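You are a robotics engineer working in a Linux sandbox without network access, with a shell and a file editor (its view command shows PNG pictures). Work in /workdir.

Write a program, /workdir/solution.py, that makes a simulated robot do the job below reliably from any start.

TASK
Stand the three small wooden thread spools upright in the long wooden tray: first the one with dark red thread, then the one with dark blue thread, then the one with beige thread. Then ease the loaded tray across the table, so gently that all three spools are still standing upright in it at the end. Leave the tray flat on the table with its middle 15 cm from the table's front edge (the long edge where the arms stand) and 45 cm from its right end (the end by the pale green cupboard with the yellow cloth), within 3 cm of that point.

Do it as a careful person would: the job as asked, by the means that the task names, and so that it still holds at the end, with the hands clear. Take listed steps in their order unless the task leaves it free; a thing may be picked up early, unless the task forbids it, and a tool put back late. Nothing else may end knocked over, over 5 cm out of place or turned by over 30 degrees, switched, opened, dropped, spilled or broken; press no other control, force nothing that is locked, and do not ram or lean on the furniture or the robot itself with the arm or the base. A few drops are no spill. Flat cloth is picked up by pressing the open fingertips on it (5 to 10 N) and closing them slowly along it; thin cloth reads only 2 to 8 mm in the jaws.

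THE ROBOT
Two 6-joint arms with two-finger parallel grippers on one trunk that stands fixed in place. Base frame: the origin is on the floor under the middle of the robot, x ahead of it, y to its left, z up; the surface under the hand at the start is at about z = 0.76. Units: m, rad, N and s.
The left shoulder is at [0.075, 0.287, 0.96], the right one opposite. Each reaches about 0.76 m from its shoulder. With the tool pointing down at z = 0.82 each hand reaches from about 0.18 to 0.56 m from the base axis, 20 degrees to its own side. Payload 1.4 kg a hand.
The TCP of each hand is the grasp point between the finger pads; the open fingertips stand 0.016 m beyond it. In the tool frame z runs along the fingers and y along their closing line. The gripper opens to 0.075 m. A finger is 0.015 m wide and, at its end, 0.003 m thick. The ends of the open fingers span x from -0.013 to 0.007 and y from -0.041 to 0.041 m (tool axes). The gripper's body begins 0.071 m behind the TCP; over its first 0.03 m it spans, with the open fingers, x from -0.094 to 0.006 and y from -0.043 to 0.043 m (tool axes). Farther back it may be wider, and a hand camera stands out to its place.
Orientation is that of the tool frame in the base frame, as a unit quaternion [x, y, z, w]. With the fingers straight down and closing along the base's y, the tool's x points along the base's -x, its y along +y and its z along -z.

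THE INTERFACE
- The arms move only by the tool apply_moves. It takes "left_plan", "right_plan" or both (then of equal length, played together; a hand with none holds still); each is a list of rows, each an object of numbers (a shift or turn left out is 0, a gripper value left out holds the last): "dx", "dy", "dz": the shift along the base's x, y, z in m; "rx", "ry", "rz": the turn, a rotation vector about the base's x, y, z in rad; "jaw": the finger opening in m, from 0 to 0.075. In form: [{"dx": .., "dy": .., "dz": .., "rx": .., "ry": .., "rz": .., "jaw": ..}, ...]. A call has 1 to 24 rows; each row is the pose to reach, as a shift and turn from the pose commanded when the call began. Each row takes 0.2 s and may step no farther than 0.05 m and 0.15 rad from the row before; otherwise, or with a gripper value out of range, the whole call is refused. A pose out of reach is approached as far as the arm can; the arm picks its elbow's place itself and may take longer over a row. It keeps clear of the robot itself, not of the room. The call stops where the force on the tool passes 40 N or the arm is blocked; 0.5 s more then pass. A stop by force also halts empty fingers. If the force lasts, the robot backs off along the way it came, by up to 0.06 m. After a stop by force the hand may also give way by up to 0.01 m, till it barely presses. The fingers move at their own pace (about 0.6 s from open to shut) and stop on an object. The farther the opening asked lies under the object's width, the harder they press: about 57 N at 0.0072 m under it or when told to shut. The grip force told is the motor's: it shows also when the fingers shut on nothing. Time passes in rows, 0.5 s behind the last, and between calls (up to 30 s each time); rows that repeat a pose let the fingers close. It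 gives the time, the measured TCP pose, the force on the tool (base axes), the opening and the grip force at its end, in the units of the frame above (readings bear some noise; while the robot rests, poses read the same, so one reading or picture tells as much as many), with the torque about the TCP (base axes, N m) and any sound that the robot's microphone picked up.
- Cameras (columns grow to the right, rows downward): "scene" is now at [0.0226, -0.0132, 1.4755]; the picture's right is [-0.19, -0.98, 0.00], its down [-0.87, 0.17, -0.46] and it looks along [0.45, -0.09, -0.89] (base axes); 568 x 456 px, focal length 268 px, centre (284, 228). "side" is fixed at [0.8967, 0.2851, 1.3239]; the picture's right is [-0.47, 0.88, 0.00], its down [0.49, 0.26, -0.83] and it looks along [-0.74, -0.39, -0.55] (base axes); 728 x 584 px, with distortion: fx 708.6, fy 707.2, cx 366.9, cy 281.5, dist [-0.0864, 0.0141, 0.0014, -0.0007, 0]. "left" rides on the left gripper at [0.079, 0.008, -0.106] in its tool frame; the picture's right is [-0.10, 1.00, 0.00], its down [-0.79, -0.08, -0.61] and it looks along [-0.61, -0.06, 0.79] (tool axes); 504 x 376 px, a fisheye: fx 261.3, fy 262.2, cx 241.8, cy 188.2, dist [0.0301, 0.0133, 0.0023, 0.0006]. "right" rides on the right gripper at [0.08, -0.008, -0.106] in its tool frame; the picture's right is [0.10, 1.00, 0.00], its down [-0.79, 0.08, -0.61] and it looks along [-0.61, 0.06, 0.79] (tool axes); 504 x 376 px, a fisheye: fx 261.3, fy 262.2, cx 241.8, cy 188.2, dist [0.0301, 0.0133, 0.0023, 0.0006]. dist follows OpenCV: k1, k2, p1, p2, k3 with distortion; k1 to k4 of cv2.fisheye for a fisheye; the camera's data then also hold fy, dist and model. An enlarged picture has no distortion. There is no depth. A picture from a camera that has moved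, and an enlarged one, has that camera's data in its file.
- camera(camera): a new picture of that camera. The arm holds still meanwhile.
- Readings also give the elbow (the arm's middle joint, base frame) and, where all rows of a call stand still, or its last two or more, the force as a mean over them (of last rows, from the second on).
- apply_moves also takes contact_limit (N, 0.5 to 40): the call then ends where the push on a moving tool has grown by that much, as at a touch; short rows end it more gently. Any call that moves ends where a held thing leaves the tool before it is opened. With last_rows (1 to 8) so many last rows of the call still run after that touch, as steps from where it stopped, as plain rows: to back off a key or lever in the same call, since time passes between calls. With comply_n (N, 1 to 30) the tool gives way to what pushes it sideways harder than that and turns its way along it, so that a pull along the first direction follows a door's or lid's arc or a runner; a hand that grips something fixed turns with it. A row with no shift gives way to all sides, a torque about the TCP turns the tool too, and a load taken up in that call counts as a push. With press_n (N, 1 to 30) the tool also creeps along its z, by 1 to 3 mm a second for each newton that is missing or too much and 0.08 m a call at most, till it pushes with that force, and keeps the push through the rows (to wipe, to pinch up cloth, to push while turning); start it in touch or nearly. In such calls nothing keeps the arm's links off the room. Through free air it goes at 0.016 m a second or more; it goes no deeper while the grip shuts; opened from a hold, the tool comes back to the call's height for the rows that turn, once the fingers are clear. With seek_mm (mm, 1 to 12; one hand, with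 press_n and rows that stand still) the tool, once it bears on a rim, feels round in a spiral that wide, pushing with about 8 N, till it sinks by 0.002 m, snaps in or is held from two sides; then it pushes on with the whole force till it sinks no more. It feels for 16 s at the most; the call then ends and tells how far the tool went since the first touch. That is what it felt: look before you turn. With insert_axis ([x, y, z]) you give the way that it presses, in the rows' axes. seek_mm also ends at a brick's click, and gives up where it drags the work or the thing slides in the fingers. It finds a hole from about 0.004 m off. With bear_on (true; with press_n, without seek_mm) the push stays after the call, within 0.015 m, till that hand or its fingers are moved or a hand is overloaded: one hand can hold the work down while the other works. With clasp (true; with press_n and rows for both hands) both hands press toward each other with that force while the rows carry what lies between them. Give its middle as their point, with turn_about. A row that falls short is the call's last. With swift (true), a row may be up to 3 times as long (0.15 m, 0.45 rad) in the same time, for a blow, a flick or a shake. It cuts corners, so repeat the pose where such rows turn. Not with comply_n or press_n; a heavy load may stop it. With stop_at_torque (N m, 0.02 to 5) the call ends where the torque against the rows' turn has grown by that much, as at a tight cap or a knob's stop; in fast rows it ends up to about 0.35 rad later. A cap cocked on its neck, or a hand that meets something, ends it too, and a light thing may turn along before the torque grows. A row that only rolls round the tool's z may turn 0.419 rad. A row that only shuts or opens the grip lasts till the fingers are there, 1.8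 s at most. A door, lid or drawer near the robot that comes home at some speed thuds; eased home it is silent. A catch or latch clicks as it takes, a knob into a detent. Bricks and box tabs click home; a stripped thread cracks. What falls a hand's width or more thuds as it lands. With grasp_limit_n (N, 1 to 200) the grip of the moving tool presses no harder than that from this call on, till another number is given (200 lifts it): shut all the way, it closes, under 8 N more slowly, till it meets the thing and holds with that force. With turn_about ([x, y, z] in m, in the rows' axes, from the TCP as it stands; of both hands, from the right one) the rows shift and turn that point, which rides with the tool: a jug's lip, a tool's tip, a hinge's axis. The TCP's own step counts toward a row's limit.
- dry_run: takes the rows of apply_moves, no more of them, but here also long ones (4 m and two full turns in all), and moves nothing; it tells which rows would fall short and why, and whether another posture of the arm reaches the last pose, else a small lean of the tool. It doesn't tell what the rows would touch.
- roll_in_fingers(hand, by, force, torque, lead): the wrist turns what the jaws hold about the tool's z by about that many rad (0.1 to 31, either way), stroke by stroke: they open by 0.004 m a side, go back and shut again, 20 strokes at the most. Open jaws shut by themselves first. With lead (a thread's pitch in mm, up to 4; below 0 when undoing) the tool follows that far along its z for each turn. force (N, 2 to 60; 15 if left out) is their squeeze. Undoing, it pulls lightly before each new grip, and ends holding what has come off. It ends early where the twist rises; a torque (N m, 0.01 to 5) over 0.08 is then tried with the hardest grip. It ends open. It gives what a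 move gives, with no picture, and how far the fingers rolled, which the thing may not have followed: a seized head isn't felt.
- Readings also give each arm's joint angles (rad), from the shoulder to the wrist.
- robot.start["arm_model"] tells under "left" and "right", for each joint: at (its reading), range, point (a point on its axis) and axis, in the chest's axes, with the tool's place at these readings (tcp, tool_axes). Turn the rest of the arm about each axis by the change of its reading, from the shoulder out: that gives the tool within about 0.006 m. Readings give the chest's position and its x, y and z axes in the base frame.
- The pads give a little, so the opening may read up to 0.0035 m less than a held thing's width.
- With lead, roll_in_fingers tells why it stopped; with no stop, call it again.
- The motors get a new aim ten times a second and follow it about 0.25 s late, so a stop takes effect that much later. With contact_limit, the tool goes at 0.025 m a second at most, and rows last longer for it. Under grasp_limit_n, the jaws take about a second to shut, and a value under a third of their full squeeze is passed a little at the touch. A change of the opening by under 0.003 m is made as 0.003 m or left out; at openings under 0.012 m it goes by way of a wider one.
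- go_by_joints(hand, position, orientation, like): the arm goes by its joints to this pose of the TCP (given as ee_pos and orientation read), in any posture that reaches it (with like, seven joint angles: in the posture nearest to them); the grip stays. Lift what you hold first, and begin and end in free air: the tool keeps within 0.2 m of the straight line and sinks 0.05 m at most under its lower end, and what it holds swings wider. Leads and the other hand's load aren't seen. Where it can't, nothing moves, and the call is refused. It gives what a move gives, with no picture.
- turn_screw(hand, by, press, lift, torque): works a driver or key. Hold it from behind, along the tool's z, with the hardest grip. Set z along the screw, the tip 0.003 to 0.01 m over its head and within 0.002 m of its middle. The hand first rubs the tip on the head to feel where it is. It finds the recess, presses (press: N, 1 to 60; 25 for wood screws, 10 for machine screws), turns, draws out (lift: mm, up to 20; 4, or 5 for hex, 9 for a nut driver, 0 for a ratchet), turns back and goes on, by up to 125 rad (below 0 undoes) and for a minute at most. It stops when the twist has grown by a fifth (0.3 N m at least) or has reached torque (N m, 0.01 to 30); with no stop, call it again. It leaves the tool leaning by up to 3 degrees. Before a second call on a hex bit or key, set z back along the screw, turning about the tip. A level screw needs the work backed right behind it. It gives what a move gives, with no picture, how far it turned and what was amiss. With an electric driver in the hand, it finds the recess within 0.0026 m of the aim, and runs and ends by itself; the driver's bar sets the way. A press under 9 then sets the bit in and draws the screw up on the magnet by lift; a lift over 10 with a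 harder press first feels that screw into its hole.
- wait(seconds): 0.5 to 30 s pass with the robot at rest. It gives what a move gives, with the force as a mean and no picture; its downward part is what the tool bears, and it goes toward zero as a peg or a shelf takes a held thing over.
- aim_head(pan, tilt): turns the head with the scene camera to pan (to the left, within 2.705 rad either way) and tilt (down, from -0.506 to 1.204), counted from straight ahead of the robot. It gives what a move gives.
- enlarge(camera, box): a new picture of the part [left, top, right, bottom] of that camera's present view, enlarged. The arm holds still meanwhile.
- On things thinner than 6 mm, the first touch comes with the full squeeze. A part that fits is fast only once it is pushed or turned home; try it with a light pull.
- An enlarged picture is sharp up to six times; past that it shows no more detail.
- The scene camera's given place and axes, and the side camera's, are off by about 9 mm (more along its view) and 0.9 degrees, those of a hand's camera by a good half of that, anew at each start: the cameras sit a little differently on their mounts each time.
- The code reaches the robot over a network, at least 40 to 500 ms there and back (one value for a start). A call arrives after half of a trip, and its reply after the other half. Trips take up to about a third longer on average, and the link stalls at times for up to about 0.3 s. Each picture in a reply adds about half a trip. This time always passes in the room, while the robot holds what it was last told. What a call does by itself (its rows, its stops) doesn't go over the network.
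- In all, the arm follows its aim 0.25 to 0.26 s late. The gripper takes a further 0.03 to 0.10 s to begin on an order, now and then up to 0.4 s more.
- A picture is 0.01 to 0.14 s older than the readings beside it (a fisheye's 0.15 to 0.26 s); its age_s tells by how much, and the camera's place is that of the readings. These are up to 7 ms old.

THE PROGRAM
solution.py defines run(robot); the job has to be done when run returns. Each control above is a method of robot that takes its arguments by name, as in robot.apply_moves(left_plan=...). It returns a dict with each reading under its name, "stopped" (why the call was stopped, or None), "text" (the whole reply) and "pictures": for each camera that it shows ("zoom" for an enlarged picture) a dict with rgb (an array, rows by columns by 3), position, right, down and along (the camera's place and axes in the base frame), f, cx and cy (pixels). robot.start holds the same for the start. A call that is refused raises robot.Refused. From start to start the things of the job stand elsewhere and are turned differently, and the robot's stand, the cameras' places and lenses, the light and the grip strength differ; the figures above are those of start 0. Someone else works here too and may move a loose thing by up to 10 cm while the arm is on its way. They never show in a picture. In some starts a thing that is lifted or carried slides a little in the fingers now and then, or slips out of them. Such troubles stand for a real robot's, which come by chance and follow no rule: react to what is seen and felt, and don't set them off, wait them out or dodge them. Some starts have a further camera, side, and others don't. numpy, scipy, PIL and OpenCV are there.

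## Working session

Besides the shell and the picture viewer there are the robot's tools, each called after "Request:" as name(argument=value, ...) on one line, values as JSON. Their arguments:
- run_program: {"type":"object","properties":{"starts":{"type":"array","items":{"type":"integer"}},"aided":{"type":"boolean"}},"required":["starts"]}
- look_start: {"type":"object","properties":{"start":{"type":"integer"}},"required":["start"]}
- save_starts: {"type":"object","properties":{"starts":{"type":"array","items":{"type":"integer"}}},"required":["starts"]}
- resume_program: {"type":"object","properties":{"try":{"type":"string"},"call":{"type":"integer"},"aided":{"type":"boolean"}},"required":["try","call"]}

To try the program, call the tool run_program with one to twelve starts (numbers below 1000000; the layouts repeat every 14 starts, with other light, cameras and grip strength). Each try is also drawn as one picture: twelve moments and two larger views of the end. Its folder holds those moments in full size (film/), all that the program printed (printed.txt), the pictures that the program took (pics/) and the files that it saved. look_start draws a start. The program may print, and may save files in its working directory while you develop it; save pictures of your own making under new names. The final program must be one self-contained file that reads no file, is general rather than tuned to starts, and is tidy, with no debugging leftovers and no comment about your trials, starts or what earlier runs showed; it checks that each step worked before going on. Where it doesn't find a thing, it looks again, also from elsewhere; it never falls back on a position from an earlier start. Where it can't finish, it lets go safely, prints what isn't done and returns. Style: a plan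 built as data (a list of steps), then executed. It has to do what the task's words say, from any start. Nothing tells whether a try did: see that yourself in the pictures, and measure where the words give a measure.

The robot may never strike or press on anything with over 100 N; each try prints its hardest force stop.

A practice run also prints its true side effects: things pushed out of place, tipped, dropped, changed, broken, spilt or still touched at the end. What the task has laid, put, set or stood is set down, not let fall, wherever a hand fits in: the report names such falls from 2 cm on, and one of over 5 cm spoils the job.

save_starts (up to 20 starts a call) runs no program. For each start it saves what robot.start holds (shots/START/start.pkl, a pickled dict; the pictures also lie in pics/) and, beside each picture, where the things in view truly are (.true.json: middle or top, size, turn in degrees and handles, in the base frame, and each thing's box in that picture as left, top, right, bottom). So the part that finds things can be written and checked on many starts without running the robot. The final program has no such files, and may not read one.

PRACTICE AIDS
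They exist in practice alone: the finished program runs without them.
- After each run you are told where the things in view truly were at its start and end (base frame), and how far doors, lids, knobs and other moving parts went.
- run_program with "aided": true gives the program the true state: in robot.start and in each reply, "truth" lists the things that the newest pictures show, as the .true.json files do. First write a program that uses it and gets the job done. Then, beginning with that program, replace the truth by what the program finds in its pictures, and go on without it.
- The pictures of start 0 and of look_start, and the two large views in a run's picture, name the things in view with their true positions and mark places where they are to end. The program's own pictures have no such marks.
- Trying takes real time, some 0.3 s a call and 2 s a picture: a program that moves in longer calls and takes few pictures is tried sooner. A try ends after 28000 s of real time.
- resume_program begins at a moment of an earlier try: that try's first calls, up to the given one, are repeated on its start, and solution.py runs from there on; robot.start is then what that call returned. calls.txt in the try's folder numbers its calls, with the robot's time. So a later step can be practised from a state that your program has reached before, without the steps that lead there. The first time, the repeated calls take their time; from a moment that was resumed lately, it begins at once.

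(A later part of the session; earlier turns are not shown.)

Request:
run_program(starts=[15,16,17,18,19,20,22,23,24,25,27,28], aided=true)

```text
start 15: the program ran to its end; ended at 209 s after 170 calls; force stops 0; side effects: none; picture: runs/011_start15/film.png
truly, at the start (base frame, m): wooden thread spool middle [0.409, 0.246, 0.78], turned 172.0 degrees; work tray top [0.547, 0.036, 0.764], turned -90.0 degrees; wooden thread spool middle [0.415, 0.131, 0.78], turned 51.0 degrees; wooden thread spool middle [0.388, -0.044, 0.78], turned 125.0 degrees; wooden work tray middle [0.547, 0.036, 0.767], turned -90.0 degrees; craft table front strip top [0.45, 0.25, 0.76], turned -90.0 degrees; flat glue brush middle [0.658, -0.085, 0.764], turned 73.0 degrees; navy backing disc middle [0.662, 0.109, 0.761], turned -90.0 degrees; felt-faced presser middle [0.73, -0.135, 0.792], turned -90.0 degrees; ochre-inked charm middle [0.661, 0.247, 0.764], turned -52.0 degrees
truly, at the end (base frame, m): wooden thread spool middle [0.477, -0.027, 0.784], turned 157.0 degrees; work tray top [0.475, -0.094, 0.764], turned -90.0 degrees; wooden thread spool middle [0.478, -0.096, 0.784], turned 27.0 degrees; wooden thread spool middle [0.478, -0.162, 0.784], turned 133.0 degrees; wooden work tray middle [0.475, -0.094, 0.767], turned -90.0 degrees; craft table front strip top [0.45, 0.25, 0.76], turned -90.0 degrees
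truly, parts that move: punch drawer slides from 0 (shut) to 135 (open) mm: 0 at the start, 0 to 0 on the way, 0 at the end; heat tool switch slides from 0 (shut) to 10 (open) mm: 0 at the start, 0 to 0 on the way, 0 at the end
Done: the spools stand in the tray, and the tray is in its place.

start 16: the program ran to its end; ended at 197 s after 139 calls; force stops 0; side effects: none; picture: runs/011_start16/film.png
truly, at the start (base frame, m): wooden thread spool middle [0.323, 0.188, 0.78], turned 76.0 degrees; work tray top [0.436, 0.096, 0.764], turned -90.0 degrees; wooden thread spool middle [0.319, 0.072, 0.78], turned -39.0 degrees; wooden thread spool middle [0.401, -0.132, 0.78], turned -91.0 degrees; wooden work tray middle [0.436, 0.096, 0.767], turned -90.0 degrees; craft table front strip top [0.4, 0.3, 0.76], turned -90.0 degrees; navy backing disc middle [0.612, 0.16, 0.761], turned -90.0 degrees; ochre-inked charm middle [0.611, 0.297, 0.764], turned -52.0 degrees; ink-stained scrap paper middle [0.653, 0.215, 0.76], its own corners [[0.58, 0.298, 0.76], [0.579, 0.132, 0.763], [0.725, 0.132, 0.76], [0.726, 0.298, 0.763]], 100% lying open; flat glue brush middle [0.608, -0.035, 0.764], turned 73.0 degrees; heat tool switch middle [0.63, -0.305, 0.814], slid to 0.0 (shut 0.0, open 0.01); felt-faced presser middle [0.68, -0.085, 0.792], turned -90.0 degrees; craft heat tool middle [0.63, -0.28, 0.786], turned -90.0 degrees; finished flower charm middle [0.693, 0.371, 0.764], turned -62.0 degrees; lid middle [0.725, -0.005, 0.83], turned -90.0 degrees; decoupage glue jar middle [0.725, -0.005, 0.796], turned -90.0 degrees
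truly, at the end (base frame, m): wooden thread spool middle [0.428, 0.014, 0.784], turned 82.0 degrees; work tray top [0.426, -0.054, 0.764], turned -90.0 degrees; wooden thread spool middle [0.425, -0.053, 0.784], turned -46.0 degrees; wooden thread spool middle [0.447, -0.157, 0.784], turned -77.0 degrees; wooden work tray middle [0.426, -0.054, 0.767], turned -90.0 degrees; craft table front strip top [0.4, 0.3, 0.76], turned -90.0 degrees
truly, parts that move: heat tool switch slides from 0 (shut) to 10 (open) mm: 0 at the start, 0 to 0 on the way, 0 at the end
Done: the spools stand in the tray, and the tray is in its place.

start 17: the program ran to its end; ended at 187 s after 146 calls; force stops 0; side effects: none; picture: runs/011_start17/film.png
truly, at the start (base frame, m): wooden thread spool middle [0.387, 0.186, 0.78], turned -170.0 degrees; work tray top [0.549, 0.027, 0.764], turned -90.0 degrees; wooden thread spool middle [0.395, 0.071, 0.78], turned -143.0 degrees; wooden thread spool middle [0.336, -0.149, 0.78], turned 81.0 degrees; wooden work tray middle [0.549, 0.027, 0.767], turned -90.0 degrees; craft table front strip top [0.45, 0.25, 0.76], turned -90.0 degrees; punch drawer middle [0.682, 0.585, 0.77], slid to 0.0 (shut 0.0, open 0.135); punch lever middle [0.723, 0.585, 0.87], turned to -18.0 degrees (shut -18.0, open 8.0); purple patterned card middle [0.645, 0.695, 0.76], turned -87.0 degrees; punch ram middle [0.73, 0.585, 0.834], slid to -0.0176 (shut -0.018, open 0.008)
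truly, at the end (base frame, m): wooden thread spool middle [0.472, -0.03, 0.784], turned -175.0 degrees; work tray top [0.471, -0.097, 0.764], turned -90.0 degrees; wooden thread spool middle [0.472, -0.1, 0.784], turned -158.0 degrees; wooden thread spool middle [0.475, -0.163, 0.784], turned 99.0 degrees; wooden work tray middle [0.471, -0.097, 0.767], turned -90.0 degrees; craft table front strip top [0.45, 0.25, 0.76], turned -90.0 degrees
truly, parts that move: punch drawer slides from 0 (shut) to 135 (open) mm: 0 at the start, 0 to 0 on the way, 0 at the end; punch lever turns from -18 (shut) to 8 (open) degrees: -18 at the start, -18 to -18 on the way, -18 at the end; punch ram slides from -18 (shut) to 8 (open) mm: -17.6 at the start, -17.6 to -17.6 on the way, -17.6 at the end; heat tool switch slides from 0 (shut) to 10 (open) mm: 0 at the start, 0 to 0 on the way, 0 at the end
Done: the spools stand in the tray, and the tray is in its place.

start 18: the program ran to its end; ended at 286 s after 199 calls; force stops 0; side effects: none; picture: runs/011_start18/film.png
truly, at the start (base frame, m): wooden thread spool middle [0.401, 0.203, 0.78], turned 73.0 degrees; work tray top [0.528, 0.058, 0.764], turned -90.0 degrees; wooden thread spool middle [0.419, 0.087, 0.78], turned -61.0 degrees; wooden thread spool middle [0.374, -0.055, 0.78], turned 33.0 degrees; wooden work tray middle [0.528, 0.058, 0.767], turned -90.0 degrees; craft table front strip top [0.45, 0.3, 0.76], turned -90.0 degrees; navy backing disc middle [0.662, 0.159, 0.761], turned -90.0 degrees; ochre-inked charm middle [0.661, 0.297, 0.764], turned -52.0 degrees; flat glue brush middle [0.658, -0.035, 0.764], turned 73.0 degrees; ink-stained scrap paper middle [0.703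, 0.215, 0.76], its own corners [[0.63, 0.298, 0.76], [0.63, 0.132, 0.763], [0.775, 0.132, 0.76], [0.776, 0.297, 0.763]], 100% lying open; felt-faced presser middle [0.73, -0.085, 0.792], turned -90.0 degrees; heat tool switch middle [0.68, -0.305, 0.814], slid to 0.0 (shut 0.0, open 0.01); craft heat tool middle [0.68, -0.281, 0.786], turned -90.0 degrees
truly, at the end (base frame, m): wooden thread spool middle [0.474, 0.011, 0.784], turned 69.0 degrees; work tray top [0.472, -0.055, 0.764], turned -90.0 degrees; wooden thread spool middle [0.473, -0.057, 0.784], turned -78.0 degrees; wooden thread spool middle [0.475, -0.121, 0.784], turned 45.0 degrees; wooden work tray middle [0.472, -0.055, 0.767], turned -90.0 degrees; craft table front strip top [0.45, 0.3, 0.76], turned -90.0 degrees
truly, parts that move: heat tool switch slides from 0 (shut) to 10 (open) mm: 0 at the start, 0 to 0 on the way, 0 at the end
Stand(thread='dark blue', slot=0.0): the hand doesn't come to rest over the tray; looking again
Done: the spools stand in the tray, and the tray is in its place.

start 19: the program ran to its end; ended at 216 s after 153 calls; force stops 0; side effects: none; picture: runs/011_start19/film.png
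truly, at the start (base frame, m): wooden thread spool middle [0.302, 0.109, 0.78], turned 1.0 degrees; work tray top [0.483, 0.059, 0.764], turned -90.0 degrees; wooden thread spool middle [0.352, -0.021, 0.78], turned 16.0 degrees; wooden thread spool middle [0.381, -0.152, 0.78], turned 156.0 degrees; wooden work tray middle [0.483, 0.059, 0.767], turned -90.0 degrees; craft table front strip top [0.4, 0.25, 0.76], turned -90.0 degrees; navy backing disc middle [0.612, 0.109, 0.761], turned -90.0 degrees; ochre-inked charm middle [0.611, 0.247, 0.764], turned -52.0 degrees; flat glue brush middle [0.608, -0.085, 0.764], turned 73.0 degrees; ink-stained scrap paper middle [0.653, 0.165, 0.76], its own corners [[0.58, 0.248, 0.76], [0.579, 0.082, 0.763], [0.725, 0.082, 0.76], [0.726, 0.248, 0.763]], 100% lying open; heat tool switch middle [0.63, -0.355, 0.814], slid to 0.0 (shut 0.0, open 0.01); felt-faced presser middle [0.68, -0.135, 0.792], turned -90.0 degrees; craft heat tool middle [0.63, -0.331, 0.786], turned -90.0 degrees
truly, at the end (base frame, m): wooden thread spool middle [0.43, -0.026, 0.784], turned 18.0 degrees; work tray top [0.42, -0.097, 0.764], turned -90.0 degrees; wooden thread spool middle [0.424, -0.095, 0.784], turned 14.0 degrees; wooden thread spool middle [0.421, -0.167, 0.784], turned 171.0 degrees; wooden work tray middle [0.42, -0.097, 0.767], turned -90.0 degrees; craft table front strip top [0.4, 0.25, 0.76], turned -90.0 degrees
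truly, parts that move: heat tool switch slides from 0 (shut) to 10 (open) mm: 0 at the start, 0 to 0 on the way, 0 at the end
Done: the spools stand in the tray, and the tray is in its place.

start 20: the program ran to its end; ended at 214 s after 135 calls; force stops 0; side effects: none; picture: runs/011_start20/film.png
truly, at the start (base frame, m): wooden thread spool middle [0.318, 0.084, 0.78], turned -112.0 degrees; work tray top [0.426, -0.013, 0.764], turned -90.0 degrees; wooden thread spool middle [0.332, -0.023, 0.78], turned -31.0 degrees; wooden thread spool middle [0.309, -0.151, 0.78], turned 34.0 degrees; wooden work tray middle [0.426, -0.013, 0.767], turned -90.0 degrees; craft table front strip top [0.4, 0.25, 0.76], turned -90.0 degrees; navy backing disc middle [0.612, 0.109, 0.761], turned -90.0 degrees; flat glue brush middle [0.608, -0.085, 0.764], turned 73.0 degrees; ochre-inked charm middle [0.611, 0.247, 0.764], turned -52.0 degrees
truly, at the end (base frame, m): wooden thread spool middle [0.435, -0.037, 0.784], turned -109.0 degrees; work tray top [0.428, -0.103, 0.764], turned -91.0 degrees; wooden thread spool middle [0.434, -0.101, 0.784], turned 6.0 degrees; wooden thread spool middle [0.43, -0.169, 0.784], turned 32.0 degrees; wooden work tray middle [0.428, -0.103, 0.767], turned -91.0 degrees; craft table front strip top [0.4, 0.25, 0.76], turned -90.0 degrees
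truly, parts that move: heat tool switch slides from 0 (shut) to 10 (open) mm: 0 at the start, 0 to 0 on the way, 0 at the end
Done: the spools stand in the tray, and the tray is in its place.

start 22: the program ran to its end; ended at 229 s after 153 calls; force stops 0; side effects: none; picture: runs/011_start22/film.png
truly, at the start (base frame, m): wooden thread spool middle [0.297, 0.216, 0.78], turned -106.0 degrees; work tray top [0.474, 0.08, 0.764], turned -90.0 degrees; wooden thread spool middle [0.372, 0.107, 0.78], turned 70.0 degrees; wooden thread spool middle [0.337, 0.044, 0.78], turned -137.0 degrees; wooden work tray middle [0.474, 0.08, 0.767], turned -90.0 degrees; craft table front strip top [0.4, 0.25, 0.76], turned -90.0 degrees; ochre-inked charm middle [0.611, 0.247, 0.764], turned -52.0 degrees; navy backing disc middle [0.612, 0.109, 0.761], turned -90.0 degrees; ink-stained scrap paper middle [0.653, 0.165, 0.76], its own corners [[0.58, 0.248, 0.76], [0.579, 0.082, 0.763], [0.725, 0.082, 0.76], [0.726, 0.248, 0.763]], 100% lying open; flat glue brush middle [0.608, -0.085, 0.764], turned 73.0 degrees; finished flower charm middle [0.693, 0.321, 0.764], turned -62.0 degrees; felt-faced presser middle [0.68, -0.135, 0.792], turned -90.0 degrees
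truly, at the end (base frame, m): wooden thread spool middle [0.433, -0.039, 0.784], turned -77.0 degrees; work tray top [0.426, -0.107, 0.764], turned -90.0 degrees; wooden thread spool middle [0.431, -0.106, 0.784], turned 88.0 degrees; wooden thread spool middle [0.425, -0.176, 0.784], turned -152.0 degrees; wooden work tray middle [0.426, -0.107, 0.767], turned -90.0 degrees; craft table front strip top [0.4, 0.25, 0.76], turned -90.0 degrees
truly, parts that move: heat tool switch slides from 0 (shut) to 10 (open) mm: 0 at the start, 0 to 0 on the way, 0 at the end
Done: the spools stand in the tray, and the tray is in its place.

start 23: the program ran to its end; ended at 240 s after 142 calls; force stops 0; side effects: none; picture: runs/011_start23/film.png
truly, at the start (base frame, m): wooden thread spool middle [0.322, 0.127, 0.78], turned 20.0 degrees; work tray top [0.508, -0.05, 0.764], turned -90.0 degrees; wooden thread spool middle [0.34, 0.002, 0.78], turned 10.0 degrees; wooden thread spool middle [0.312, -0.182, 0.78], turned 158.0 degrees; wooden work tray middle [0.508, -0.05, 0.767], turned -90.0 degrees; craft table front strip top [0.4, 0.2, 0.76], turned -90.0 degrees; navy backing disc middle [0.612, 0.059, 0.761], turned -90.0 degrees; ochre-inked charm middle [0.611, 0.197, 0.764], turned -52.0 degrees; flat glue brush middle [0.608, -0.135, 0.764], turned 73.0 degrees; ink-stained scrap paper middle [0.653, 0.115, 0.76], its own corners [[0.58, 0.198, 0.76], [0.579, 0.032, 0.763], [0.725, 0.032, 0.76], [0.726, 0.198, 0.763]], 100% lying open; heat tool switch middle [0.63, -0.405, 0.814], slid to 0.0 (shut 0.0, open 0.01); craft heat tool middle [0.63, -0.381, 0.786], turned -90.0 degrees; felt-faced presser middle [0.68, -0.185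, 0.792], turned -90.0 degrees; lid middle [0.725, -0.105, 0.83], turned -90.0 degrees; finished flower charm middle [0.693, 0.271, 0.764], turned -62.0 degrees
truly, at the end (base frame, m): wooden thread spool middle [0.42, -0.081, 0.784], turned 18.0 degrees; work tray top [0.421, -0.152, 0.764], turned -90.0 degrees; wooden thread spool middle [0.424, -0.151, 0.784], turned -9.0 degrees; wooden thread spool middle [0.422, -0.22, 0.784], turned 161.0 degrees; wooden work tray middle [0.421, -0.152, 0.767], turned -90.0 degrees; craft table front strip top [0.4, 0.2, 0.76], turned -90.0 degrees
truly, parts that move: heat tool switch slides from 0 (shut) to 10 (open) mm: 0 at the start, 0 to 0 on the way, 0 at the end
Done: the spools stand in the tray, and the tray is in its place.

start 24: the program ran to its end; ended at 212 s after 148 calls; force stops 0; side effects: none; picture: runs/011_start24/film.png
truly, at the start (base frame, m): wooden thread spool middle [0.448, 0.196, 0.78], turned 69.0 degrees; work tray top [0.579, 0.106, 0.764], turned -90.0 degrees; wooden thread spool middle [0.475, 0.085, 0.78], turned -156.0 degrees; wooden thread spool middle [0.415, -0.116, 0.78], turned 94.0 degrees; wooden work tray middle [0.579, 0.106, 0.767], turned -90.0 degrees; craft table front strip top [0.5, 0.3, 0.76], turned -90.0 degrees
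truly, at the end (base frame, m): wooden thread spool middle [0.526, 0.016, 0.784], turned 70.0 degrees; work tray top [0.523, -0.054, 0.764], turned -90.0 degrees; wooden thread spool middle [0.528, -0.054, 0.784], turned -151.0 degrees; wooden thread spool middle [0.525, -0.12, 0.784], turned 100.0 degrees; wooden work tray middle [0.523, -0.054, 0.767], turned -90.0 degrees; craft table front strip top [0.5, 0.3, 0.76], turned -90.0 degrees
truly, parts that move: heat tool switch slides from 0 (shut) to 10 (open) mm: 0 at the start, 0 to 0 on the way, 0 at the end
Done: the spools stand in the tray, and the tray is in its place.

start 25: the program ran to its end; ended at 202 s after 149 calls; force stops 0; side effects: none; picture: runs/011_start25/film.png
truly, at the start (base frame, m): wooden thread spool middle [0.443, 0.229, 0.78], turned -118.0 degrees; work tray top [0.542, 0.081, 0.764], turned -90.0 degrees; wooden thread spool middle [0.401, 0.038, 0.78], turned 106.0 degrees; wooden thread spool middle [0.384, -0.032, 0.78], turned -95.0 degrees; wooden work tray middle [0.542, 0.081, 0.767], turned -90.0 degrees; craft table front strip top [0.5, 0.25, 0.76], turned -90.0 degrees; ochre-inked charm middle [0.711, 0.247, 0.764], turned -52.0 degrees; navy backing disc middle [0.712, 0.109, 0.761], turned -90.0 degrees; ink-stained scrap paper middle [0.753, 0.165, 0.76], its own corners [[0.68, 0.248, 0.76], [0.679, 0.082, 0.763], [0.825, 0.081, 0.76], [0.826, 0.247, 0.763]], 100% lying open; flat glue brush middle [0.708, -0.085, 0.764], turned 73.0 degrees
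truly, at the end (base frame, m): wooden thread spool middle [0.524, -0.033, 0.784], turned -121.0 degrees; work tray top [0.522, -0.102, 0.764], turned -91.0 degrees; wooden thread spool middle [0.529, -0.101, 0.784], turned 160.0 degrees; wooden thread spool middle [0.522, -0.171, 0.784], turned -101.0 degrees; wooden work tray middle [0.522, -0.102, 0.767], turned -91.0 degrees; craft table front strip top [0.5, 0.25, 0.76], turned -90.0 degrees
truly, parts that move: heat tool switch slides from 0 (shut) to 10 (open) mm: 0 at the start, 0 to 0 on the way, 0 at the end
Done: the spools stand in the tray, and the tray is in its place.

start 27: the program ran to its end; ended at 218 s after 150 calls; force stops 0; side effects: none; picture: runs/011_start27/film.png
truly, at the start (base frame, m): wooden thread spool middle [0.415, 0.251, 0.78], turned -98.0 degrees; work tray top [0.506, 0.146, 0.764], turned -90.0 degrees; wooden thread spool middle [0.407, 0.107, 0.78], turned 84.0 degrees; wooden thread spool middle [0.406, 0.051, 0.78], turned 29.0 degrees; wooden work tray middle [0.506, 0.146, 0.767], turned -90.0 degrees; craft table front strip top [0.45, 0.3, 0.76], turned -90.0 degrees; ochre-inked charm middle [0.661, 0.297, 0.764], turned -52.0 degrees; navy backing disc middle [0.662, 0.159, 0.761], turned -90.0 degrees; flat glue brush middle [0.658, -0.035, 0.764], turned 73.0 degrees; ink-stained scrap paper middle [0.703, 0.215, 0.76], its own corners [[0.63, 0.298, 0.76], [0.63, 0.132, 0.763], [0.775, 0.132, 0.76], [0.776, 0.297, 0.763]], 100% lying open; felt-faced presser middle [0.73, -0.085, 0.792], turned -90.0 degrees; heat tool switch middle [0.68, -0.305, 0.814], slid to 0.0 (shut 0.0, open 0.01); craft heat tool middle [0.68, -0.281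, 0.786], turned -90.0 degrees
truly, at the end (base frame, m): wooden thread spool middle [0.477, 0.012, 0.784], turned -103.0 degrees; work tray top [0.472, -0.057, 0.764], turned -91.0 degrees; wooden thread spool middle [0.475, -0.056, 0.784], turned 61.0 degrees; wooden thread spool middle [0.472, -0.125, 0.784], turned 3.0 degrees; wooden work tray middle [0.472, -0.057, 0.767], turned -91.0 degrees; craft table front strip top [0.45, 0.3, 0.76], turned -90.0 degrees
truly, parts that move: heat tool switch slides from 0 (shut) to 10 (open) mm: 0 at the start, 0 to 0 on the way, 0 at the end
Stand(thread='dark blue', slot=0.0): the spool is not where it was; looking again
Done: the spools stand in the tray, and the tray is in its place.

start 28: the program ran to its end; ended at 231 s after 150 calls; force stops 0; side effects: none; picture: runs/011_start28/film.png
truly, at the start (base frame, m): wooden thread spool middle [0.302, 0.116, 0.78], turned 17.0 degrees; work tray top [0.504, 0.009, 0.764], turned -90.0 degrees; wooden thread spool middle [0.412, 0.065, 0.78], turned -11.0 degrees; wooden thread spool middle [0.286, -0.077, 0.78], turned -73.0 degrees; wooden work tray middle [0.504, 0.009, 0.767], turned -90.0 degrees; craft table front strip top [0.4, 0.25, 0.76], turned -90.0 degrees; ochre-inked charm middle [0.611, 0.247, 0.764], turned -52.0 degrees; navy backing disc middle [0.612, 0.11, 0.761], turned -90.0 degrees; ink-stained scrap paper middle [0.653, 0.165, 0.76], its own corners [[0.58, 0.248, 0.76], [0.579, 0.082, 0.763], [0.725, 0.082, 0.76], [0.726, 0.248, 0.763]], 100% lying open; flat glue brush middle [0.608, -0.085, 0.764], turned 73.0 degrees; felt-faced presser middle [0.68, -0.135, 0.792], turned -90.0 degrees; finished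 flower charm middle [0.693, 0.321, 0.764], turned -62.0 degrees; heat tool switch middle [0.63, -0.355, 0.814], slid to 0.0 (shut 0.0, open 0.01); craft heat tool middle [0.63, -0.33, 0.786], turned -90.0 degrees; lid middle [0.725, -0.055, 0.83], turned -90.0 degrees; decoupage glue jar middle [0.725, -0.055, 0.796], turned -90.0 degrees
truly, at the end (base frame, m): wooden thread spool middle [0.423, -0.029, 0.784], turned 18.0 degrees; work tray top [0.422, -0.096, 0.764], turned -91.0 degrees; wooden thread spool middle [0.422, -0.096, 0.784], turned -61.0 degrees; wooden thread spool middle [0.425, -0.165, 0.784], turned -87.0 degrees; wooden work tray middle [0.422, -0.096, 0.767], turned -91.0 degrees; craft table front strip top [0.4, 0.25, 0.76], turned -90.0 degrees
truly, parts that move: heat tool switch slides from 0 (shut) to 10 (open) mm: 0 at the start, 0 to 0 on the way, 0 at the end
Stand(thread='dark red', slot=0.068): the spool is not where it was; looking again
Done: the spools stand in the tray, and the tray is in its place.
```

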